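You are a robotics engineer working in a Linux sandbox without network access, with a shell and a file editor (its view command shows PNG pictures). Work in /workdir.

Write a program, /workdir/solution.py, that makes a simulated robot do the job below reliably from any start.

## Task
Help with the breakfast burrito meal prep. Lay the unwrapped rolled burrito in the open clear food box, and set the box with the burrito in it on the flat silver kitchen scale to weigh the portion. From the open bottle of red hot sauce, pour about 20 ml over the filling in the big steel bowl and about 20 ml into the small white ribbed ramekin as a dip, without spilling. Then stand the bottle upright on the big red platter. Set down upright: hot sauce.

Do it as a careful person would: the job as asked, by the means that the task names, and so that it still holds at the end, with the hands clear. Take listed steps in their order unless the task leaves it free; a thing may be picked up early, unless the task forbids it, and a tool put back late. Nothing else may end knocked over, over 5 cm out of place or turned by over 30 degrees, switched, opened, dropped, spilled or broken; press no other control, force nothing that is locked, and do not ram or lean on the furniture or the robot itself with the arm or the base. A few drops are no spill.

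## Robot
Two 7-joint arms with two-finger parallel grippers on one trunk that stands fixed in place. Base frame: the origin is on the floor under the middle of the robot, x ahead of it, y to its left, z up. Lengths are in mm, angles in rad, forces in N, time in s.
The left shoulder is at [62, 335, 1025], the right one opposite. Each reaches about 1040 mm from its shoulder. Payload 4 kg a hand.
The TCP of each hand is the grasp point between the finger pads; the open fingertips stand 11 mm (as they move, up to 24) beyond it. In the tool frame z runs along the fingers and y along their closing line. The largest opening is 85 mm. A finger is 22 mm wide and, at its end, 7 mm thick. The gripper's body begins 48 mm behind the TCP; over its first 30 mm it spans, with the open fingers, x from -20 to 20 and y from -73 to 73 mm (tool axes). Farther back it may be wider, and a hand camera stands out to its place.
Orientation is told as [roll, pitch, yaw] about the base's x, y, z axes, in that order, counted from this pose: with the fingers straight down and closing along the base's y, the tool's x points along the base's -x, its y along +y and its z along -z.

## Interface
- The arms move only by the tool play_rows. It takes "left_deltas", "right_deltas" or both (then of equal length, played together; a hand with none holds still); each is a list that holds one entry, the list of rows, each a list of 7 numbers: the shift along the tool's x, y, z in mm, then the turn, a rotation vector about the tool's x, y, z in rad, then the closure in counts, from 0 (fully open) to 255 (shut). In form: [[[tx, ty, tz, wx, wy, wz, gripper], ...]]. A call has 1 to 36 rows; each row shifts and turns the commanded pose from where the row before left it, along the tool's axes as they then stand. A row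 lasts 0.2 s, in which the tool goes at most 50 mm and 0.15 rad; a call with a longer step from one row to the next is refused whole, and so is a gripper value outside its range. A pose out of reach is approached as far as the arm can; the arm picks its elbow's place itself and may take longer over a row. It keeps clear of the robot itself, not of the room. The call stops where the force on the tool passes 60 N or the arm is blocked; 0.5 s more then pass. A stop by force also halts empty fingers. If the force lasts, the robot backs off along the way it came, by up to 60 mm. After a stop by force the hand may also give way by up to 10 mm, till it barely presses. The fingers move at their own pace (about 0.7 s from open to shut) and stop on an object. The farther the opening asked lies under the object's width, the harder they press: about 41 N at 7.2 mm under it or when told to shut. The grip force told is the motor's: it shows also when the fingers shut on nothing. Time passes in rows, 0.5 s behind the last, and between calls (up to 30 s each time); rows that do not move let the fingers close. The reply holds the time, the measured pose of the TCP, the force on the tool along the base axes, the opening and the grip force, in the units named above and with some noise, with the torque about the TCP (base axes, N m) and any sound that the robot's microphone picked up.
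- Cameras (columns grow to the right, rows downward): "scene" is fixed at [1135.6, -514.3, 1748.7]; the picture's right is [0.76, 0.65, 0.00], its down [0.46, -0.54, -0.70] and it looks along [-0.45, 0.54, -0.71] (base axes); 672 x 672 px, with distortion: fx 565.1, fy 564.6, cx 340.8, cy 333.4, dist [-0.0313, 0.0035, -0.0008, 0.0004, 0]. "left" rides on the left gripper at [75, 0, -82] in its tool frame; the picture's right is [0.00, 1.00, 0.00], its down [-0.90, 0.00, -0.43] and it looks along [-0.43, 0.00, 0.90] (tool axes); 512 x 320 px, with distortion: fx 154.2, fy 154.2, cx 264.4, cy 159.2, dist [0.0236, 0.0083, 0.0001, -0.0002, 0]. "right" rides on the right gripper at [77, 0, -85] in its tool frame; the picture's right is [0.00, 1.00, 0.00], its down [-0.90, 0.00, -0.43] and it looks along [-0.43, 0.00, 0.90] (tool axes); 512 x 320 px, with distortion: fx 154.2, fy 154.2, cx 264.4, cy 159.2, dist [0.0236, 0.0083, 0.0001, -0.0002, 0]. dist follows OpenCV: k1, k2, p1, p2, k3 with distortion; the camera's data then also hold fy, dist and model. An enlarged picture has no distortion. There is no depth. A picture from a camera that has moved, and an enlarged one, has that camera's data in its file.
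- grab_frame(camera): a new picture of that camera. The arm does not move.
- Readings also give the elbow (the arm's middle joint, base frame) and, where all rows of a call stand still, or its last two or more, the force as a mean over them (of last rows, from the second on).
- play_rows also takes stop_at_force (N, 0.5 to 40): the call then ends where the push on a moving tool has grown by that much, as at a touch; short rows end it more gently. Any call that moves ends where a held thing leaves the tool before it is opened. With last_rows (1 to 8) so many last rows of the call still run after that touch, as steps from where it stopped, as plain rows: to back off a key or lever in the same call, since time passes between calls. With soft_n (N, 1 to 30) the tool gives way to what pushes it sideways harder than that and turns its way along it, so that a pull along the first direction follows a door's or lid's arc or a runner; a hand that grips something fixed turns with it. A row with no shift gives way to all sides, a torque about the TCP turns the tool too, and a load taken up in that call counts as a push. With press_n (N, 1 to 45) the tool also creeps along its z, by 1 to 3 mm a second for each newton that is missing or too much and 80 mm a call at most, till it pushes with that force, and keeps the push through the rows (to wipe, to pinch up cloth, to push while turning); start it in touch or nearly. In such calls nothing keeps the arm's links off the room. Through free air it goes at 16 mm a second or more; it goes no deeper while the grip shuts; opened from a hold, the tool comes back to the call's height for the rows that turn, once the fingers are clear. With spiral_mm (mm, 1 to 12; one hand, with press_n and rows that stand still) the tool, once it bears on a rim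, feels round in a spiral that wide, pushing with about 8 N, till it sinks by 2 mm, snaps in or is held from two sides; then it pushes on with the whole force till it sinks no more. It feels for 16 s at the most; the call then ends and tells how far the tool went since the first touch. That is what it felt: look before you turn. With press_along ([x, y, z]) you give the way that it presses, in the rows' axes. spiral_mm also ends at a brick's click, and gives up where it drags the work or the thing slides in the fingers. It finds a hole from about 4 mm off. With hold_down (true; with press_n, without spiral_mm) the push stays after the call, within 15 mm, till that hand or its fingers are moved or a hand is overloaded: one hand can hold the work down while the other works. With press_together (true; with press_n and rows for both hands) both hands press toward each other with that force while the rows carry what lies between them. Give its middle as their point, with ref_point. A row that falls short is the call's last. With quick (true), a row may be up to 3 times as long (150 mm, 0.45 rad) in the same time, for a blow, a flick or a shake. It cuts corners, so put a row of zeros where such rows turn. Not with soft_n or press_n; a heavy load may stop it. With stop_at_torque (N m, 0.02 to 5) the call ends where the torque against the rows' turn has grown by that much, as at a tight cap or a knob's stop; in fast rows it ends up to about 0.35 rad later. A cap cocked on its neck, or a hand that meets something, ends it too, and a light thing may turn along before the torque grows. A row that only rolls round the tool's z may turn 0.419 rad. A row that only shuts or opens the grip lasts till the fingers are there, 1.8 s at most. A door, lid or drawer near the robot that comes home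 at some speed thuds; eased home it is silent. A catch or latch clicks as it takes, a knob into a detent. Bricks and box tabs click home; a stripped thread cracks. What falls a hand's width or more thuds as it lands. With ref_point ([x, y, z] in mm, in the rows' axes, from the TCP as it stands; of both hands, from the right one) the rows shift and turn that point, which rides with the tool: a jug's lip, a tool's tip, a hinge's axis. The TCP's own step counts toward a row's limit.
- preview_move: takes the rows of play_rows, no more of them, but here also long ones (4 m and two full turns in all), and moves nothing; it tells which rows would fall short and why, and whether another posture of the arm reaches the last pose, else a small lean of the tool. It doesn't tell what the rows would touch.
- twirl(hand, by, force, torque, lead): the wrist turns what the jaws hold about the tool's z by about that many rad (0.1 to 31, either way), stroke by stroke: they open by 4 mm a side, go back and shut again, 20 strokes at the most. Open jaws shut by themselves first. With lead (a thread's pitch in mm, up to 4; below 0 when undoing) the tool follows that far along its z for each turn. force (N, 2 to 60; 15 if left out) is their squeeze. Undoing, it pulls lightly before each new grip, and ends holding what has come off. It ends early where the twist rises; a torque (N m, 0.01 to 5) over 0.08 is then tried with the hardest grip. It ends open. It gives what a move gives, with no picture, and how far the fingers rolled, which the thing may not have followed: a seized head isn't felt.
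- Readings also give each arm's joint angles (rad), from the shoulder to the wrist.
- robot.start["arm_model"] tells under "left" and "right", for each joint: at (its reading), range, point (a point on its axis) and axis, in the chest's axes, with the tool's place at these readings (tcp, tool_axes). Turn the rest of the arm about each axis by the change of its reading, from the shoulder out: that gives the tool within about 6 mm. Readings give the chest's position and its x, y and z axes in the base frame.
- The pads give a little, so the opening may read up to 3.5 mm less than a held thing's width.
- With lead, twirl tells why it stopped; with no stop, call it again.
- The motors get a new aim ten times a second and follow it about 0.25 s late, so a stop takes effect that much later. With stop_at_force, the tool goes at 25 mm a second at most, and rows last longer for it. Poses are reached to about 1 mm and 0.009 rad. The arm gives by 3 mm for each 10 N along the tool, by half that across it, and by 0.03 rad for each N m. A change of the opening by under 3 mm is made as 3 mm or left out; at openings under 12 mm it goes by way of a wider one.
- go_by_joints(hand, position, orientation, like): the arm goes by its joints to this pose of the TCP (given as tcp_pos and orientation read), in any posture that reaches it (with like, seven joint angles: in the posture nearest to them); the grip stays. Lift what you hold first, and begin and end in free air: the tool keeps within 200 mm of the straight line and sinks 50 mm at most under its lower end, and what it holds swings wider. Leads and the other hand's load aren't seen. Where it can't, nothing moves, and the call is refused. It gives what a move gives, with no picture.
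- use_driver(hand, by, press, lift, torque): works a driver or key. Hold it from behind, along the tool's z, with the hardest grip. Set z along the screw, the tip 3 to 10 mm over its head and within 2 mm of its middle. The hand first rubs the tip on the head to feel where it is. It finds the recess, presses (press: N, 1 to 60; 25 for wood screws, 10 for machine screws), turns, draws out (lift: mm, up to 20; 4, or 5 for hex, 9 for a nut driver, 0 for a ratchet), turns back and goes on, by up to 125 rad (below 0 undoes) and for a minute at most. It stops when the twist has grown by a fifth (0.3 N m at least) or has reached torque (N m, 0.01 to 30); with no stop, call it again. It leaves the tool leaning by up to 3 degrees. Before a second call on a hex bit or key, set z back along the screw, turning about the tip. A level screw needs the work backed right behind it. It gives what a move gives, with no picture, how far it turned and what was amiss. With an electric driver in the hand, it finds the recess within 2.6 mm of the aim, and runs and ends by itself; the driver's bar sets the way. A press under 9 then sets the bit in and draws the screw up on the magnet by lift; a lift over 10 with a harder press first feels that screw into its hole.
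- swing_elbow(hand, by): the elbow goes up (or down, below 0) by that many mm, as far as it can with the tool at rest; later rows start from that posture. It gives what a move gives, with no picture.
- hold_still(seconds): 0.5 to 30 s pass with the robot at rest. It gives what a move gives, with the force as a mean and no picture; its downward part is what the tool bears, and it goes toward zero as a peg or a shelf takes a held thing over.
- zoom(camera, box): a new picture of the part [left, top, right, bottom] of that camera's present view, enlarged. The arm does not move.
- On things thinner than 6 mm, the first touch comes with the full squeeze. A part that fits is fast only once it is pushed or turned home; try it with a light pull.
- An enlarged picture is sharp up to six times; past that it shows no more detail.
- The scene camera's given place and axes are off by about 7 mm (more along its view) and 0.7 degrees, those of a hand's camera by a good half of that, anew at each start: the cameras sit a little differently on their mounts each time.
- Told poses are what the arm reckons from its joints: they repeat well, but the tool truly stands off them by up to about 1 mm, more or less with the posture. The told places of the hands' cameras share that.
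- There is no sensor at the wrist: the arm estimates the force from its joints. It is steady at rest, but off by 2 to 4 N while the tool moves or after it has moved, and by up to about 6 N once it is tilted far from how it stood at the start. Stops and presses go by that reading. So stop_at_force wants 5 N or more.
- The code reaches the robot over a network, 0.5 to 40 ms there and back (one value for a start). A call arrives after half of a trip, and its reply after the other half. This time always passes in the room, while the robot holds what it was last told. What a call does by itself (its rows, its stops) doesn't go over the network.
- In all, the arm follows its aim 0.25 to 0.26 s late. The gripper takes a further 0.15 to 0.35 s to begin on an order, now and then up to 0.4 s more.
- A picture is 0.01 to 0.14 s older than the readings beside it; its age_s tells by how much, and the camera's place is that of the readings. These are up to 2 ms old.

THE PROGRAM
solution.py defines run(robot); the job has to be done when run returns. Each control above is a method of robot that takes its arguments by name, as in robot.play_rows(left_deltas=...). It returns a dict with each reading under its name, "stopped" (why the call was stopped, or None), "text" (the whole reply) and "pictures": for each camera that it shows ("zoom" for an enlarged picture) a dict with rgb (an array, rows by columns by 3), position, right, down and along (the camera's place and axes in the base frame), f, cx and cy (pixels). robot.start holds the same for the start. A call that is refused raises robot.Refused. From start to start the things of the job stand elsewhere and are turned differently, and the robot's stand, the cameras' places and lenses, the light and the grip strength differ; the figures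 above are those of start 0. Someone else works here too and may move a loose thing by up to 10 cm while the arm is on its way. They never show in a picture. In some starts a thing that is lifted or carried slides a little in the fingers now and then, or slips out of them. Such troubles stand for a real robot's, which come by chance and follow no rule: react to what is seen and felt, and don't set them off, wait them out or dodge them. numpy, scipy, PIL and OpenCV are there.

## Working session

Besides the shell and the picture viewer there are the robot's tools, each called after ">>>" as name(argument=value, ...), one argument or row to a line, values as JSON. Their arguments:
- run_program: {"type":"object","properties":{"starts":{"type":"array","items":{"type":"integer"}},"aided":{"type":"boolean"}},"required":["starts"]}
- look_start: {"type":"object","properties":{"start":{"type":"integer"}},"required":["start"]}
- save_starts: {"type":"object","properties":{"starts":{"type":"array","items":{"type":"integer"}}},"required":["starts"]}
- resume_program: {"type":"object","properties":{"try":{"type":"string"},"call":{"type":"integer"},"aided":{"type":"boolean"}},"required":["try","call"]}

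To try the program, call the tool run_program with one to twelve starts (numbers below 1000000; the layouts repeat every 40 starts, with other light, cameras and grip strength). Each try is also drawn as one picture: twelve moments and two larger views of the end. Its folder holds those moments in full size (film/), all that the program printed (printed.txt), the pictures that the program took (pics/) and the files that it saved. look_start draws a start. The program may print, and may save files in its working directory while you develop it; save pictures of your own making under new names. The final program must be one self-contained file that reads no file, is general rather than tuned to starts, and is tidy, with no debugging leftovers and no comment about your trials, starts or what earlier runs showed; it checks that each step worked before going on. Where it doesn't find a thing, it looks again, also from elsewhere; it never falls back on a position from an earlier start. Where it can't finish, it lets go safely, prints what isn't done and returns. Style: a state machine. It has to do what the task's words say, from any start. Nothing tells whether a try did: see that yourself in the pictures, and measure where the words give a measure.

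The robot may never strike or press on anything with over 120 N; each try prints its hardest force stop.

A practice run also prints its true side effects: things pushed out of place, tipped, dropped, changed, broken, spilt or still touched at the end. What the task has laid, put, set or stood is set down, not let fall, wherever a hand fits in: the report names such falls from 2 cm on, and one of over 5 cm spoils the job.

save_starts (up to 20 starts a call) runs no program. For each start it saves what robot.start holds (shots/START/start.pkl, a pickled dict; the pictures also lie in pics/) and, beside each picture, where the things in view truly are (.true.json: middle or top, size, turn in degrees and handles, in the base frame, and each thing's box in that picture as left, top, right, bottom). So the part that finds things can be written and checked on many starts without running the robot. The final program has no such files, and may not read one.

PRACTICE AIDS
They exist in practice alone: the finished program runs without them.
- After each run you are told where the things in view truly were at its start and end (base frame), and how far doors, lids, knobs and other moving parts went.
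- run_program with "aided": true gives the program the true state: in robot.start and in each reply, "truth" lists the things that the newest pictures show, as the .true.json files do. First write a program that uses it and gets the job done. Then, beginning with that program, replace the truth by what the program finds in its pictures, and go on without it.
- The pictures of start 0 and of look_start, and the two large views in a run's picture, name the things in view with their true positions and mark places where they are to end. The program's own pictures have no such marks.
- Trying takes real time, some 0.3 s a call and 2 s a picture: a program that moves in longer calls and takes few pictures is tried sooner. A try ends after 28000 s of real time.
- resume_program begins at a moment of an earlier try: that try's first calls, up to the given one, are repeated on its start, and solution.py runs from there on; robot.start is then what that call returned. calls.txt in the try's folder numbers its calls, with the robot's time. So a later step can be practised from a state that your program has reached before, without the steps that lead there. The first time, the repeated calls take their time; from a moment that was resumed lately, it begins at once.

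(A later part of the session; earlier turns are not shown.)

>>> run_program(
  starts=[0,1,4,14,16,22,25,27,37,39,2000,2002],
  aided=true,
)

```text
start 0: the program ran to its end; ended at 657 s after 379 calls; force stops 0; side effects: hot sauce tipped; ramekin was pushed out of place; hot sauce is still touched; picture: runs/035_start0/film.png
truly, at the start (base frame, mm): rolled burrito middle [716.0, 72.0, 932.0]; food box top [925.0, 377.0, 914.0], turned -73.0 degrees; food box middle [925.0, 377.0, 940.0], turned -73.0 degrees; kitchen scale pan top [598.0, 310.0, 928.0], turned -90.0 degrees; hot sauce bottle middle [721.0, -271.0, 1001.0], turned -163.0 degrees; steel mixing bowl middle [954.0, -157.0, 963.0], turned 180.0 degrees; ramekin middle [878.0, 170.0, 933.0], turned -174.0 degrees; red platter top [614.0, -19.0, 914.0], turned 180.0 degrees; kitchen scale tare button middle [494.0, 255.0, 929.0], slid to -0.0 (shut 0.0, open 2.0); lid middle [550.0, -280.0, 919.0], turned 180.0 degrees; red platter middle [614.0, 1.0, 922.0], turned 180.0 degrees; kitchen scale middle [580.0, 310.0, 919.0], turned -90.0 degrees
truly, at the end (base frame, mm): rolled burrito middle [716.0, 72.0, 932.0]; food box top [925.0, 377.0, 914.0], turned -73.0 degrees; food box middle [925.0, 377.0, 940.0], turned -73.0 degrees; kitchen scale pan top [598.0, 310.0, 928.0], turned -90.0 degrees; hot sauce bottle middle [255.0, -609.0, 1171.0], turned 68.0 degrees; steel mixing bowl middle [954.0, -157.0, 963.0], turned 180.0 degrees; ramekin middle [604.0, 312.0, 951.0], turned -172.0 degrees; red platter top [614.0, -19.0, 914.0], turned 180.0 degrees; kitchen scale tare button middle [494.0, 255.0, 929.0], slid to -0.0 (shut 0.0, open 2.0); kitchen scale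 middle [580.0, 310.0, 919.0], turned -90.0 degrees; red platter middle [614.0, 1.0, 922.0], turned 180.0 degrees
truly, parts that move: kitchen scale tare button slides from 0 (shut) to 2 (open) mm: -0 at the start, -0 to -0 on the way, -0 at the end; carton flap turns from 48 (shut) to -35 (open) degrees: 0 at the start, 0 to 0 on the way, 0 at the end
harness the right arm stopped: stopped in row 5 (right hand): the held thing left the tool; the commanded pose is now the measured one
GAUGE bowl None aside -90 right az 10 z 1095
GAUGE bowl 62.2 aside 90 right az 12 z 1095
Poured about 19 ml into the bowl.
GAUGE ramekin None aside -90 right az 42 z 1030
POUR: the ramekin is no longer in sight
POUR: the ramekin is no longer in sight
POUR: the ramekin is no longer in sight
POUR: the ramekin is no longer in sight
POUR: the right arm stopped: stopped in row 5 (right hand): the held thing left the tool; the commanded pose is now the measured one
RECOVER: something is under the bottle
RECOVER: something is under the bottle
RECOVER: something is under the bottle
RECOVER: something is under the bottle
reached {'weighed', 'bowl', 'boxed'}
harness found no way to grip the bottle
harness found no way to grip the bottle
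harness found no way to grip the bottle
harness found no way to grip the bottle
harness found no way to grip the bottle
harness found no way to grip the bottle
harness found no way to grip the bottle
harness found no way to grip the bottle

start 1: the program ran to its end; ended at 840 s after 465 calls; force stops 0; side effects: platter tipped; hot sauce tipped; platter on the floor; burrito on the floor; spilled 18 ml or g; ramekin was pushed out of place; picture: runs/035_start1/film.png
truly, at the start (base frame, mm): rolled burrito middle [716.0, 122.0, 932.0]; food box top [987.0, 320.0, 914.0], turned 3.0 degrees; food box middle [987.0, 320.0, 940.0], turned 3.0 degrees; kitchen scale pan top [598.0, 360.0, 928.0], turned -90.0 degrees; hot sauce bottle middle [657.0, -224.0, 1001.0], turned 126.0 degrees; steel mixing bowl middle [954.0, -107.0, 963.0], turned 180.0 degrees; ramekin middle [875.0, 168.0, 933.0], turned 5.0 degrees; red platter top [614.0, 31.0, 914.0], turned 180.0 degrees; kitchen scale tare button middle [494.0, 305.0, 929.0], slid to -0.0 (shut 0.0, open 2.0); lid middle [550.0, -230.0, 919.0], turned 180.0 degrees; red platter middle [614.0, 51.0, 922.0], turned 180.0 degrees; kitchen scale middle [580.0, 360.0, 919.0], turned -90.0 degrees
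truly, at the end (base frame, mm): food box top [987.0, 320.0, 914.0], turned 3.0 degrees; food box middle [987.0, 320.0, 940.0], turned 3.0 degrees; kitchen scale pan top [598.0, 360.0, 928.0], turned -90.0 degrees; hot sauce bottle middle [397.0, 503.0, 23.0], turned 55.0 degrees; steel mixing bowl middle [954.0, -107.0, 963.0], turned 180.0 degrees; ramekin middle [602.0, 360.0, 951.0], turned 5.0 degrees; red platter top [221.0, 297.0, 44.0], turned -173.0 degrees; kitchen scale tare button middle [494.0, 305.0, 929.0], slid to -0.0 (shut 0.0, open 2.0); kitchen scale middle [580.0, 360.0, 919.0], turned -90.0 degrees
truly, parts that move: kitchen scale tare button slides from 0 (shut) to 2 (open) mm: -0 at the start, -0 to -0 on the way, -0 at the end; island right drawer slides from 0 (shut) to 360 (open) mm: 0 at the start, 0 to 0 on the way, 0 at the end
GAUGE bowl 67.8 aside -90 left az -13 z 1095
Poured about 21 ml into the bowl.
POUR: the left arm stopped: stopped in row 2 (left hand): the arm was blocked (forearm on something outside); the commanded pose is now the measured o
TAKE_BOTTLE: the bottle has slid in the fingers
POUR: the left arm stopped: stopped in row 1 (left hand): the arm was blocked (forearm on something outside); the commanded pose is now the measured o
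POUR: the left arm stopped: stopped in row 1 (left hand): the arm was blocked (forearm on something outside); the commanded pose is now the measured o
POUR: the left arm fell short of its aim
POUR: the left arm stopped: stopped in row 1 (left hand): the arm was blocked; the commanded pose is now the measured one
RECOVER: the left arm stopped: stopped in row 2 (left hand): the arm was blocked (forearm on something outside); the commanded pose is now the measure
RECOVER: the left arm stopped: stopped in row 1 (left hand): the arm was blocked (forearm on something outside); the commanded pose is now the measure
POUR: the left arm stopped: stopped in row 1 (left hand): the arm was blocked (forearm on something outside); the commanded pose is now the measured o
reached {'weighed', 'boxed', 'bowl'}
harness found no way to grip the bottle
harness found no way to grip the bottle
harness found no way to grip the bottle
harness found no way to grip the bottle
harness found no way to grip the bottle
harness found no way to grip the bottle
harness found no way to grip the bottle
harness found no way to grip the bottle

start 4: the program ran to its end; ended at 440 s after 257 calls; force stops 0; side effects: ramekin was pushed out of place; picture: runs/035_start4/film.png
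truly, at the start (base frame, mm): rolled burrito middle [766.0, 72.0, 932.0]; food box top [870.0, 358.0, 914.0], turned 134.0 degrees; food box middle [870.0, 358.0, 940.0], turned 134.0 degrees; kitchen scale pan top [648.0, 310.0, 928.0], turned -90.0 degrees; hot sauce bottle middle [681.0, -251.0, 1001.0], turned -140.0 degrees; steel mixing bowl middle [1004.0, -157.0, 963.0], turned 180.0 degrees; ramekin middle [934.0, 77.0, 933.0], turned 108.0 degrees; red platter top [664.0, -19.0, 914.0], turned 180.0 degrees; kitchen scale tare button middle [544.0, 255.0, 929.0], slid to -0.0 (shut 0.0, open 2.0); lid middle [600.0, -280.0, 919.0], turned 180.0 degrees; red platter middle [664.0, 1.0, 922.0], turned 180.0 degrees; kitchen scale middle [630.0, 310.0, 919.0], turned -90.0 degrees
truly, at the end (base frame, mm): rolled burrito middle [766.0, 72.0, 932.0]; food box top [870.0, 358.0, 914.0], turned 134.0 degrees; food box middle [870.0, 358.0, 940.0], turned 134.0 degrees; kitchen scale pan top [648.0, 310.0, 928.0], turned -90.0 degrees; hot sauce bottle middle [661.0, 4.0, 1005.0], turned -135.0 degrees; steel mixing bowl middle [1004.0, -157.0, 963.0], turned 180.0 degrees; ramekin middle [657.0, 312.0, 951.0], turned 115.0 degrees; red platter top [664.0, -19.0, 914.0], turned 180.0 degrees; kitchen scale tare button middle [544.0, 255.0, 929.0], slid to -0.0 (shut 0.0, open 2.0); kitchen scale middle [630.0, 310.0, 919.0], turned -90.0 degrees; red platter middle [664.0, 1.0, 922.0], turned 180.0 degrees
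truly, parts that move: kitchen scale tare button slides from 0 (shut) to 2 (open) mm: -0 at the start, -0 to -0 on the way, -0 at the end; carton flap turns from 48 (shut) to -35 (open) degrees: 0 at the start, 0 to 0 on the way, 0 at the end
GAUGE bowl None aside -90 right az 24 z 1095
GAUGE bowl 64.4 aside 90 right az -3 z 1095
Poured about 19 ml into the bowl.
GAUGE ramekin None aside -90 right az 35 z 1030
GAUGE ramekin None aside -90 right az 35 z 1030
GAUGE ramekin None aside -90 right az 35 z 1030
Poured about 19 ml into the ramekin.
reached {'ramekin', 'bowl', 'weighed', 'stood', 'boxed'}

start 14: the program ran to its end; ended at 758 s after 398 calls; force stops 0; side effects: ramekin was pushed out of place; picture: runs/035_start14/film.png
truly, at the start (base frame, mm): rolled burrito middle [561.0, 451.0, 932.0]; food box top [481.0, 821.0, 914.0], turned -67.0 degrees; food box middle [481.0, 821.0, 940.0], turned -67.0 degrees; kitchen scale pan top [310.0, 536.0, 928.0], turned -45.0 degrees; hot sauce bottle middle [766.0, 132.0, 1001.0], turned 23.0 degrees; steel mixing bowl middle [891.0, 458.0, 963.0], turned -135.0 degrees; ramekin middle [700.0, 762.0, 933.0], turned 122.0 degrees; red platter top [554.0, 315.0, 914.0], turned -135.0 degrees; kitchen scale tare button middle [275.0, 424.0, 929.0], slid to -0.0 (shut 0.0, open 2.0); kitchen scale middle [297.0, 523.0, 919.0], turned -45.0 degrees; red platter middle [539.0, 329.0, 922.0], turned -135.0 degrees; lid middle [693.0, 85.0, 919.0], turned -135.0 degrees
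truly, at the end (base frame, mm): rolled burrito middle [560.0, 454.0, 932.0]; food box top [481.0, 821.0, 914.0], turned -67.0 degrees; food box middle [481.0, 821.0, 940.0], turned -67.0 degrees; hot sauce bottle middle [537.0, 329.0, 1005.0], turned -50.0 degrees; steel mixing bowl middle [891.0, 458.0, 963.0], turned -135.0 degrees; ramekin middle [312.0, 541.0, 951.0], turned 124.0 degrees; red platter top [551.0, 318.0, 914.0], turned -136.0 degrees; kitchen scale tare button middle [275.0, 424.0, 929.0], slid to -0.0 (shut 0.0, open 2.0); kitchen scale middle [297.0, 523.0, 919.0], turned -45.0 degrees; red platter middle [537.0, 332.0, 922.0], turned -136.0 degrees
truly, parts that move: kitchen scale tare button slides from 0 (shut) to 2 (open) mm: -0 at the start, -0 to -0 on the way, -0 at the end
GAUGE bowl 74.5 aside -90 left az 8 z 1095
POUR: the left arm fell short of its aim
Poured about 20 ml into the bowl.
POUR: the left arm stopped: stopped in row 6 (left hand): the arm was blocked (forearm on something outside); the commanded pose is now the measured o
POUR: the left arm stopped: stopped in row 1 (left hand): the arm was blocked (forearm on something outside); the commanded pose is now the measured o
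TAKE_BOTTLE: the bottle has slid in the fingers
GAUGE ramekin None aside -90 left az 29 z 1030
GAUGE ramekin 42.7 aside -90 left az 59 z 1030
Poured about 20 ml into the ramekin.
reached {'boxed', 'weighed', 'bowl', 'ramekin', 'stood'}
harness the bottle has slid in the fingers

start 16: the program ran to its end; ended at 545 s after 324 calls; force stops 0; side effects: ramekin was pushed out of place; picture: runs/035_start16/film.png
truly, at the start (base frame, mm): rolled burrito middle [766.0, 72.0, 932.0]; food box top [953.0, 327.0, 914.0], turned 133.0 degrees; food box middle [953.0, 327.0, 940.0], turned 133.0 degrees; kitchen scale pan top [648.0, 310.0, 928.0], turned -90.0 degrees; hot sauce bottle middle [730.0, -259.0, 1001.0], turned 37.0 degrees; steel mixing bowl middle [1004.0, -157.0, 963.0], turned 180.0 degrees; ramekin middle [927.0, 138.0, 933.0], turned 25.0 degrees; red platter top [664.0, -19.0, 914.0], turned 180.0 degrees; kitchen scale tare button middle [544.0, 255.0, 929.0], slid to -0.0 (shut 0.0, open 2.0); lid middle [600.0, -280.0, 919.0], turned 180.0 degrees
truly, at the end (base frame, mm): rolled burrito middle [766.0, 72.0, 932.0]; food box top [953.0, 327.0, 914.0], turned 133.0 degrees; food box middle [953.0, 327.0, 940.0], turned 133.0 degrees; kitchen scale pan top [648.0, 310.0, 928.0], turned -90.0 degrees; hot sauce bottle middle [659.0, 6.0, 1005.0], turned 47.0 degrees; steel mixing bowl middle [1004.0, -157.0, 963.0], turned 180.0 degrees; ramekin middle [649.0, 315.0, 951.0], turned 20.0 degrees; red platter top [664.0, -19.0, 914.0], turned 180.0 degrees; kitchen scale tare button middle [544.0, 255.0, 929.0], slid to -0.0 (shut 0.0, open 2.0); kitchen scale middle [630.0, 310.0, 919.0], turned -90.0 degrees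; red platter middle [664.0, 1.0, 922.0], turned 180.0 degrees
truly, parts that move: kitchen scale tare button slides from 0 (shut) to 2 (open) mm: -0 at the start, -0 to -0 on the way, -0 at the end; island right drawer slides from 0 (shut) to 360 (open) mm: 0 at the start, 0 to 0 on the way, 0 at the end
GAUGE bowl None aside 90 left az -38 z 1095
GAUGE bowl 67.4 aside -90 left az -16 z 1095
Poured about 18 ml into the bowl.
GAUGE ramekin None aside -90 left az -18 z 1030
GAUGE ramekin None aside 90 left az -23 z 1030
POUR: the bottle has slid in the fingers
GAUGE ramekin 45.9 aside -90 left az 12 z 1030
Poured about 21 ml into the ramekin.
STAND_BOTTLE: the bottle has slid in the fingers
reached {'bowl', 'ramekin', 'boxed', 'weighed', 'stood'}

start 22: the program ran to its end; ended at 540 s after 296 calls; force stops 0; side effects: ramekin was pushed out of place; picture: runs/035_start22/film.png
truly, at the start (base frame, mm): rolled burrito middle [716.0, 22.0, 932.0]; food box top [940.0, 364.0, 914.0], turned -107.0 degrees; food box middle [940.0, 364.0, 940.0], turned -107.0 degrees; kitchen scale pan top [598.0, 260.0, 928.0], turned -90.0 degrees; hot sauce bottle middle [608.0, -367.0, 1001.0], turned -16.0 degrees; steel mixing bowl middle [954.0, -207.0, 963.0], turned 180.0 degrees; ramekin middle [939.0, 139.0, 933.0], turned -151.0 degrees; red platter top [614.0, -69.0, 914.0], turned 180.0 degrees; kitchen scale tare button middle [494.0, 205.0, 929.0], slid to -0.0 (shut 0.0, open 2.0); kitchen scale middle [580.0, 260.0, 919.0], turned -90.0 degrees; red platter middle [614.0, -49.0, 922.0], turned 180.0 degrees; lid middle [550.0, -330.0, 919.0], turned 180.0 degrees
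truly, at the end (base frame, mm): rolled burrito middle [716.0, 22.0, 932.0]; food box top [940.0, 364.0, 914.0], turned -107.0 degrees; food box middle [940.0, 364.0, 940.0], turned -107.0 degrees; kitchen scale pan top [598.0, 260.0, 928.0], turned -90.0 degrees; hot sauce bottle middle [615.0, -50.0, 1005.0], turned 10.0 degrees; steel mixing bowl middle [954.0, -207.0, 963.0], turned 180.0 degrees; ramekin middle [598.0, 262.0, 951.0], turned -155.0 degrees; red platter top [614.0, -69.0, 914.0], turned 180.0 degrees; kitchen scale tare button middle [494.0, 205.0, 929.0], slid to -0.0 (shut 0.0, open 2.0); kitchen scale middle [580.0, 260.0, 919.0], turned -90.0 degrees; red platter middle [614.0, -49.0, 922.0], turned 180.0 degrees
truly, parts that move: kitchen scale tare button slides from 0 (shut) to 2 (open) mm: -0 at the start, -0 to -0 on the way, -0 at the end; island right drawer slides from 0 (shut) to 360 (open) mm: 0 at the start, 0 to 0 on the way, 0 at the end
POUR: the bottle has slid in the fingers
GAUGE bowl 70.4 aside 90 left az -42 z 1095
Poured about 18 ml into the bowl.
GAUGE ramekin None aside -90 left az -2 z 1030
POUR: the bottle has slid in the fingers
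GAUGE ramekin 51.7 aside 90 left az -22 z 1030
Poured about 21 ml into the ramekin.
reached {'weighed', 'boxed', 'ramekin', 'stood', 'bowl'}

start 25: the program ran to its end; ended at 1181 s after 623 calls; force stops 0; side effects: hot sauce tipped; spilled 32 ml or g; platter was pushed out of place; ramekin was pushed out of place; hot sauce was dropped, not set down; something was spilt; picture: runs/035_start25/film.png
truly, at the start (base frame, mm): rolled burrito middle [716.0, 122.0, 932.0]; food box top [841.0, 350.0, 914.0], turned 170.0 degrees; food box middle [841.0, 350.0, 940.0], turned 170.0 degrees; kitchen scale pan top [598.0, 360.0, 928.0], turned -90.0 degrees; hot sauce bottle middle [718.0, -264.0, 1001.0], turned -117.0 degrees; steel mixing bowl middle [954.0, -107.0, 963.0], turned 180.0 degrees; ramekin middle [889.0, 122.0, 933.0], turned 79.0 degrees; red platter top [614.0, 31.0, 914.0], turned 180.0 degrees; kitchen scale tare button middle [494.0, 305.0, 929.0], slid to -0.0 (shut 0.0, open 2.0); lid middle [550.0, -230.0, 919.0], turned 180.0 degrees; red platter middle [614.0, 51.0, 922.0], turned 180.0 degrees; kitchen scale middle [580.0, 360.0, 919.0], turned -90.0 degrees
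truly, at the end (base frame, mm): rolled burrito middle [669.0, 38.0, 929.0]; food box top [841.0, 350.0, 914.0], turned 170.0 degrees; food box middle [841.0, 350.0, 940.0], turned 170.0 degrees; kitchen scale pan top [598.0, 360.0, 928.0], turned -90.0 degrees; hot sauce bottle middle [511.0, 335.0, 950.0], turned -93.0 degrees; steel mixing bowl middle [954.0, -107.0, 963.0], turned 180.0 degrees; ramekin middle [606.0, 363.0, 964.0], turned 94.0 degrees; red platter top [617.0, -38.0, 914.0], turned 158.0 degrees; kitchen scale tare button middle [494.0, 305.0, 929.0], slid to -0.0 (shut 0.0, open 2.0); kitchen scale middle [580.0, 360.0, 919.0], turned -90.0 degrees
truly, parts that move: kitchen scale tare button slides from 0 (shut) to 2 (open) mm: -0 at the start, -0 to -0 on the way, -0 at the end; island right drawer slides from 0 (shut) to 360 (open) mm: 0 at the start, 0 to 0 on the way, 0 at the end
GAUGE bowl 78.7 aside -90 left az -13 z 1095
Poured about 20 ml into the bowl.
POUR: the left arm stopped: stopped in row 1 (left hand): the arm was blocked (forearm on something outside); the commanded pose is now the measured o
TAKE_BOTTLE: the bottle has slid in the fingers
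POUR: the left arm stopped: stopped in row 2 (left hand): the arm was blocked (forearm on something outside); the commanded pose is now the measured o
POUR: the left arm stopped: stopped in row 1 (left hand): the arm was blocked (forearm on something outside); the commanded pose is now the measured o
POUR: the left arm stopped: stopped in row 1 (left hand): the arm was blocked (forearm on something outside); the commanded pose is now the measured o
POUR: the left arm stopped: stopped in row 1 (left hand): the arm was blocked (forearm on something outside); the commanded pose is now the measured o
POUR: the left arm stopped: stopped in row 1 (left hand): the arm was blocked (forearm on something outside); the commanded pose is now the measured o
POUR: the left arm stopped: stopped in row 1 (left hand): the arm was blocked (forearm on something outside); the commanded pose is now the measured o
RECOVER: the left arm stopped: stopped in row 1 (left hand): the arm was blocked (forearm on something outside); the commanded pose is now the measure
reached {'boxed', 'weighed', 'bowl'}
harness found no way to grip the bottle
harness found no way to grip the bottle
harness the bottle was not found
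harness found no way to grip the bottle
harness the bottle is no longer in sight
harness the bottle is no longer in sight
harness the bottle does not stay in its place
harness the bottle does not stay in its place

start 27: the program ran to its end; ended at 632 s after 349 calls; force stops 0; side effects: platter was pushed out of place; ramekin was pushed out of place; picture: runs/035_start27/film.png
truly, at the start (base frame, mm): rolled burrito middle [716.0, 172.0, 932.0]; food box top [794.0, 571.0, 914.0], turned 111.0 degrees; food box middle [794.0, 571.0, 940.0], turned 111.0 degrees; kitchen scale pan top [598.0, 410.0, 928.0], turned -90.0 degrees; hot sauce bottle middle [498.0, -142.0, 1001.0], turned 3.0 degrees; steel mixing bowl middle [954.0, -57.0, 963.0], turned 180.0 degrees; ramekin middle [932.0, 281.0, 933.0], turned 108.0 degrees; red platter top [614.0, 81.0, 914.0], turned 180.0 degrees; kitchen scale tare button middle [494.0, 355.0, 929.0], slid to -0.0 (shut 0.0, open 2.0); lid middle [550.0, -180.0, 919.0], turned 180.0 degrees; kitchen scale middle [580.0, 410.0, 919.0], turned -90.0 degrees; red platter middle [614.0, 101.0, 922.0], turned 180.0 degrees
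truly, at the end (base frame, mm): rolled burrito middle [541.0, 138.0, 930.0]; food box top [794.0, 571.0, 914.0], turned 111.0 degrees; food box middle [794.0, 571.0, 940.0], turned 111.0 degrees; kitchen scale pan top [598.0, 410.0, 928.0], turned -90.0 degrees; hot sauce bottle middle [612.0, 105.0, 1005.0], turned 2.0 degrees; steel mixing bowl middle [954.0, -57.0, 963.0], turned 180.0 degrees; ramekin middle [600.0, 412.0, 951.0], turned 104.0 degrees; red platter top [593.0, 24.0, 914.0], turned 154.0 degrees; kitchen scale tare button middle [494.0, 355.0, 929.0], slid to -0.0 (shut 0.0, open 2.0); kitchen scale middle [580.0, 410.0, 919.0], turned -90.0 degrees; red platter middle [601.0, 42.0, 922.0], turned 154.0 degrees
truly, parts that move: kitchen scale tare button slides from 0 (shut) to 2 (open) mm: -0 at the start, -0 to -0 on the way, -0 at the end
GAUGE bowl 66.5 aside -90 left az -10 z 1095
Poured about 21 ml into the bowl.
POUR: the left arm stopped: stopped in row 1 (left hand): the arm was blocked (forearm on something outside); the commanded pose is now the measured o
POUR: the left arm stopped: stopped in row 6 (left hand): the arm was blocked (forearm on something outside); the commanded pose is now the measured o
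POUR: the left arm stopped: stopped in row 1 (left hand): the arm was blocked (forearm on something outside); the commanded pose is now the measured o
GAUGE ramekin None aside -90 left az -8 z 1030
GAUGE ramekin None aside -90 left az 22 z 1030
GAUGE ramekin 47.2 aside 90 left az -28 z 1030
Poured about 22 ml into the ramekin.
reached {'boxed', 'weighed', 'stood', 'ramekin', 'bowl'}

start 37: the program ran to its end; ended at 839 s after 458 calls; force stops 0; side effects: ramekin was pushed out of place; picture: runs/035_start37/film.png
truly, at the start (base frame, mm): rolled burrito middle [716.0, 122.0, 932.0]; food box top [967.0, 267.0, 914.0], turned 176.0 degrees; food box middle [967.0, 267.0, 940.0], turned 176.0 degrees; kitchen scale pan top [598.0, 360.0, 928.0], turned -90.0 degrees; hot sauce bottle middle [713.0, -225.0, 1001.0], turned -94.0 degrees; steel mixing bowl middle [954.0, -107.0, 963.0], turned 180.0 degrees; ramekin middle [880.0, 150.0, 933.0], turned 180.0 degrees; red platter top [614.0, 31.0, 914.0], turned 180.0 degrees; kitchen scale tare button middle [494.0, 305.0, 929.0], slid to -0.0 (shut 0.0, open 2.0); lid middle [550.0, -230.0, 919.0], turned 180.0 degrees; red platter middle [614.0, 51.0, 922.0], turned 180.0 degrees; kitchen scale middle [580.0, 360.0, 919.0], turned -90.0 degrees
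truly, at the end (base frame, mm): rolled burrito middle [717.0, 139.0, 931.0]; food box top [967.0, 267.0, 914.0], turned 176.0 degrees; food box middle [967.0, 267.0, 940.0], turned 176.0 degrees; kitchen scale pan top [598.0, 360.0, 928.0], turned -90.0 degrees; hot sauce bottle middle [612.0, 53.0, 1005.0], turned -83.0 degrees; steel mixing bowl middle [954.0, -107.0, 963.0], turned 180.0 degrees; ramekin middle [607.0, 360.0, 951.0], turned -177.0 degrees; red platter top [622.0, 44.0, 914.0], turned -177.0 degrees; kitchen scale tare button middle [494.0, 305.0, 929.0], slid to -0.0 (shut 0.0, open 2.0); kitchen scale middle [580.0, 360.0, 919.0], turned -90.0 degrees; red platter middle [621.0, 63.0, 922.0], turned -177.0 degrees
truly, parts that move: kitchen scale tare button slides from 0 (shut) to 2 (open) mm: -0 at the start, -0 to -0 on the way, -0 at the end
GAUGE bowl 60.8 aside -90 left az -13 z 1095
Poured about 21 ml into the bowl.
GAUGE ramekin None aside -90 left az -2 z 1030
POUR: the left arm fell short of its aim
POUR: the ramekin is no longer in sight
POUR: the ramekin is no longer in sight
POUR: the ramekin is no longer in sight
GAUGE ramekin 38.9 aside 90 left az -37 z 1050
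POUR: the ramekin is no longer in sight
POUR: the ramekin is no longer in sight
GAUGE ramekin None aside 90 left az -37 z 1050
GAUGE ramekin None aside -90 left az -32 z 1050
Poured about 20 ml into the ramekin.
STAND_BOTTLE: the left arm fell short of its aim
reached {'stood', 'bowl', 'boxed', 'ramekin', 'weighed'}

start 39: the program ran to its end; ended at 478 s after 263 calls; force stops 0; side effects: none; picture: runs/035_start39/film.png
truly, at the start (base frame, mm): rolled burrito middle [593.0, -420.0, 932.0]; food box top [912.0, -225.0, 914.0], turned 146.0 degrees; food box middle [912.0, -225.0, 940.0], turned 146.0 degrees; kitchen scale pan top [677.0, -168.0, 928.0], turned -135.0 degrees; hot sauce bottle middle [305.0, -622.0, 1001.0], turned 132.0 degrees; steel mixing bowl middle [599.0, -750.0, 963.0], turned 135.0 degrees; ramekin middle [912.0, -489.0, 933.0], turned 94.0 degrees; red platter top [456.0, -412.0, 914.0], turned 135.0 degrees; red platter middle [470.0, -398.0, 922.0], turned 135.0 degrees; lid middle [226.0, -552.0, 919.0], turned 135.0 degrees; kitchen scale tare button middle [565.0, -134.0, 929.0], slid to -0.0 (shut 0.0, open 2.0); serving spoon middle [560.0, -735.0, 1002.0], turned -21.0 degrees; kitchen scale middle [665.0, -156.0, 919.0], turned -135.0 degrees
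truly, at the end (base frame, mm): rolled burrito middle [593.0, -420.0, 932.0]; food box top [912.0, -225.0, 914.0], turned 146.0 degrees; food box middle [912.0, -225.0, 940.0], turned 146.0 degrees; kitchen scale pan top [677.0, -168.0, 928.0], turned -135.0 degrees; hot sauce bottle middle [466.0, -396.0, 1005.0], turned 73.0 degrees; steel mixing bowl middle [599.0, -750.0, 963.0], turned 135.0 degrees; ramekin middle [912.0, -489.0, 933.0], turned 94.0 degrees; red platter top [456.0, -412.0, 914.0], turned 135.0 degrees; wrapped burrito middle [175.0, -756.0, 953.0]; kitchen scale middle [665.0, -156.0, 919.0], turned -135.0 degrees; wrapped burrito middle [201.0, -747.0, 924.0]; serving spoon middle [556.0, -734.0, 1000.0], turned -21.0 degrees; lid middle [226.0, -552.0, 919.0], turned 135.0 degrees; wrapped burrito middle [149.0, -764.0, 926.0]; freezer bag middle [118.0, -761.0, 927.0]; kitchen scale tare button middle [565.0, -134.0, 929.0], slid to -0.0 (shut 0.0, open 2.0)
truly, parts that move: kitchen scale tare button slides from 0 (shut) to 2 (open) mm: -0 at the start, -0 to -0 on the way, -0 at the end; island right drawer slides from 0 (shut) to 360 (open) mm: 0 at the start, 0 to 0 on the way, 0 at the end; carton flap turns from 48 (shut) to -35 (open) degrees: 0 at the start, 0 to 0 on the way, 0 at the end
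harness the bottle has slid in the fingers
GAUGE bowl 68.0 aside 90 right az -39 z 1095
Poured about 18 ml into the bowl.
POUR: the ramekin is no longer in sight
GAUGE ramekin 50.0 aside -90 right az -16 z 1030
Poured about 20 ml into the ramekin.
reached {'weighed', 'boxed', 'stood', 'bowl', 'ramekin'}
harness the left arm fell short of its aim
harness end the left arm fell short of its aim

start 2000: the program ran to its end; ended at 399 s after 226 calls; force stops 0; side effects: ramekin was pushed out of place; picture: runs/035_start2000/film.png
truly, at the start (base frame, mm): rolled burrito middle [716.0, 72.0, 932.0]; food box top [925.0, 377.0, 914.0], turned -73.0 degrees; food box middle [925.0, 377.0, 940.0], turned -73.0 degrees; kitchen scale pan top [598.0, 310.0, 928.0], turned -90.0 degrees; hot sauce bottle middle [721.0, -271.0, 1001.0], turned -163.0 degrees; steel mixing bowl middle [954.0, -157.0, 963.0], turned 180.0 degrees; ramekin middle [878.0, 170.0, 933.0], turned -174.0 degrees; red platter top [614.0, -19.0, 914.0], turned 180.0 degrees; kitchen scale tare button middle [494.0, 255.0, 929.0], slid to -0.0 (shut 0.0, open 2.0); lid middle [550.0, -280.0, 919.0], turned 180.0 degrees; kitchen scale middle [580.0, 310.0, 919.0], turned -90.0 degrees; red platter middle [614.0, 1.0, 922.0], turned 180.0 degrees
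truly, at the end (base frame, mm): rolled burrito middle [716.0, 72.0, 932.0]; food box top [925.0, 377.0, 914.0], turned -73.0 degrees; food box middle [925.0, 377.0, 940.0], turned -73.0 degrees; kitchen scale pan top [598.0, 310.0, 928.0], turned -90.0 degrees; hot sauce bottle middle [600.0, 11.0, 1005.0], turned -159.0 degrees; steel mixing bowl middle [954.0, -157.0, 963.0], turned 180.0 degrees; ramekin middle [602.0, 314.0, 951.0], turned -168.0 degrees; red platter top [614.0, -19.0, 914.0], turned 180.0 degrees; kitchen scale tare button middle [494.0, 255.0, 929.0], slid to -0.0 (shut 0.0, open 2.0); kitchen scale middle [580.0, 310.0, 919.0], turned -90.0 degrees; red platter middle [614.0, 1.0, 922.0], turned 180.0 degrees
truly, parts that move: kitchen scale tare button slides from 0 (shut) to 2 (open) mm: -0 at the start, -0 to -0 on the way, -0 at the end; carton flap turns from 48 (shut) to -35 (open) degrees: 0 at the start, 0 to 0 on the way, 0 at the end
GAUGE bowl 75.7 aside 90 right az 12 z 1095
Poured about 19 ml into the bowl.
GAUGE ramekin 54.1 aside -90 right az 41 z 1030
Poured about 22 ml into the ramekin.
reached {'ramekin', 'bowl', 'weighed', 'boxed', 'stood'}

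start 2002: the program ran to its end; ended at 608 s after 322 calls; force stops 0; side effects: hot sauce/cap was pushed out of place; platter was pushed out of place; picture: runs/035_start2002/film.png
truly, at the start (base frame, mm): rolled burrito middle [593.0, -420.0, 932.0]; food box top [844.0, -284.0, 914.0], turned -28.0 degrees; food box middle [844.0, -284.0, 940.0], turned -28.0 degrees; kitchen scale pan top [677.0, -168.0, 928.0], turned -135.0 degrees; hot sauce bottle middle [296.0, -597.0, 1001.0], turned 174.0 degrees; steel mixing bowl middle [599.0, -750.0, 963.0], turned 135.0 degrees; ramekin middle [880.0, -528.0, 933.0], turned -48.0 degrees; red platter top [456.0, -412.0, 914.0], turned 135.0 degrees; red platter middle [470.0, -398.0, 922.0], turned 135.0 degrees; kitchen scale tare button middle [565.0, -134.0, 929.0], slid to -0.0 (shut 0.0, open 2.0); lid middle [226.0, -552.0, 919.0], turned 135.0 degrees; kitchen scale middle [665.0, -156.0, 919.0], turned -135.0 degrees
truly, at the end (base frame, mm): rolled burrito middle [487.0, -582.0, 932.0]; food box top [844.0, -284.0, 914.0], turned -28.0 degrees; food box middle [844.0, -284.0, 940.0], turned -28.0 degrees; kitchen scale pan top [677.0, -168.0, 928.0], turned -135.0 degrees; hot sauce bottle middle [468.0, -397.0, 1001.0], turned 134.0 degrees; steel mixing bowl middle [599.0, -750.0, 963.0], turned 135.0 degrees; ramekin middle [880.0, -528.0, 933.0], turned -48.0 degrees; red platter top [353.0, -612.0, 914.0], turned 150.0 degrees; wrapped burrito middle [171.0, -760.0, 953.0]; red platter middle [363.0, -595.0, 922.0], turned 150.0 degrees; lid middle [176.0, -662.0, 919.0], turned 128.0 degrees; serving spoon middle [555.0, -734.0, 999.0], turned -21.0 degrees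; wrapped burrito middle [196.0, -749.0, 924.0]; kitchen scale middle [665.0, -156.0, 919.0], turned -135.0 degrees; wrapped burrito middle [146.0, -771.0, 926.0]; freezer bag middle [117.0, -778.0, 928.0]
truly, parts that move: kitchen scale tare button slides from 0 (shut) to 2 (open) mm: -0 at the start, -0 to -0 on the way, -0 at the end; carton flap turns from 48 (shut) to -35 (open) degrees: 0 at the start, 0 to 0 on the way, 0 at the end
harness the left arm stopped: stopped in row 5 (left hand): the held thing left the tool; the commanded pose is now the measured one
TAKE_BOTTLE: the bottle has slid in the fingers
GAUGE bowl 71.3 aside 90 right az -39 z 1095
Poured about 18 ml into the bowl.
GAUGE ramekin 51.5 aside -90 right az -19 z 1030
Poured about 19 ml into the ramekin.
reached {'bowl', 'stood', 'ramekin', 'weighed', 'boxed'}
harness the bottle has slid in the fingers
harness the bottle has slid in the fingers
harness the bottle has slid in the fingers
harness the left arm fell short of its aim
harness end the left arm fell short of its aim
```

```bash
cd /workdir; cat build.sh; wc -l src/*.py; ls runs | tail -30; ls v dev; cat dev/sub.py
```

```text
#!/bin/sh
cd /workdir; cat src/a_base.py src/b_vision.py src/c_plan.py src/d_job.py "$@" > solution.py; python -c "exec(open('solution.py').read())" && wc -l solution.py
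  338 src/a_base.py
  374 src/b_vision.py
  268 src/c_plan.py
  603 src/d_job.py
 1583 total
032_start3260
033_start11
033_start20
033_start28
033_start3
033_start36
034_start0
034_start11
034_start13
034_start16
034_start18
034_start19
034_start27
034_start31
034_start32
034_start36
034_start37
034_start6
035_start0
035_start1
035_start14
035_start16
035_start2000
035_start2002
035_start22
035_start25
035_start27
035_start37
035_start39
035_start4
dev:
aid.py
basic.py
bt.py
bt2.py
cal.py
chk.py
common.py
disp.py
dr.py
e1.py
e2.py
ends.py
ev.py
fitp.py
gp.py
inj.py
kin_test.py
lat.py
lat2.py
lean.py
lg.py
mv.py
nk.py
nk2.py
nk3.py
nk4.py
nk5.py
nk6.py
ov.py
pp.py
prog.py
pt.py
reach.py
rel.py
sc1.py
sc2.py
sg.py
show.py
st.sh
sub.py
sv.py
sv2.py
tong.py
vb.py
vt.py
w.py
wd.py

v:
a.png
b.png
good_026.py
good_029.py
m0.png
m1.png
m2.png
def sub(f,a,b):
    s=open(f).read(); assert s.count(a)==1,(f,a,s.count(a)); open(f,'w').write(s.replace(a,b))
def between(f,a,b,new):
    s=open(f).read(); assert s.count(a)==1,(f,a,s.count(a)); i=s.index(a); k=s.index(b,i+1); open(f,'w').write(s[:i]+new+s[k:])
V,P,J,B,H=['/workdir/'+x for x in ('src/b_vision.py','src/c_plan.py','src/d_job.py','src/a_base.py','dev/aid.py')]
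```

```bash
cd /workdir; diff runs/034_start0/solution.py solution.py
```

```text
971a972
>     """Ways to pour. Straight sideways is best: then a bottle that pivots between the pads keeps its tilt."""
974c975
<     for (cost, spot), swerve, aside in product(pour_spots(layout, vessel), (-25, -10, 5, 20), (-75, -62, 62, 75)):
---
>     for (cost, spot), swerve, aside in product(pour_spots(layout, vessel), (-25, -10, 5, 20), (-90, -75, 75, 90)):
979c980
<             yield cost + (swerve / 40) ** 2 + (75 - abs(aside)) / 30, pour
---
>             yield cost + (swerve / 40) ** 2 + (90 - abs(aside)) / 8, pour
1478c1479,1480
<     def sauce_in_ramekin(self):
---
>     def sauce_in_ramekin(self, pour):
>         self.tip(pour, 75, 60, 45)
1514c1516
<         if not (self.sauce_in_ramekin() if vessel == "ramekin" else self.sauce_has_sunk(pour, brim)):
---
>         if not (self.sauce_in_ramekin(pour) if vessel == "ramekin" else self.sauce_has_sunk(pour, brim)):
1686,1687c1688,1689
< def sauce_in_ramekin(self):
<     r=_sr(self); keep(LAST[0],'puddle',place=self.layout['ramekin'].p); print('   puddle',r); return r
---
> def sauce_in_ramekin(self,pour):
>     r=_sr(self,pour); keep(LAST[0],'puddle',place=self.layout['ramekin'].p); print('   puddle',r); return r
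```

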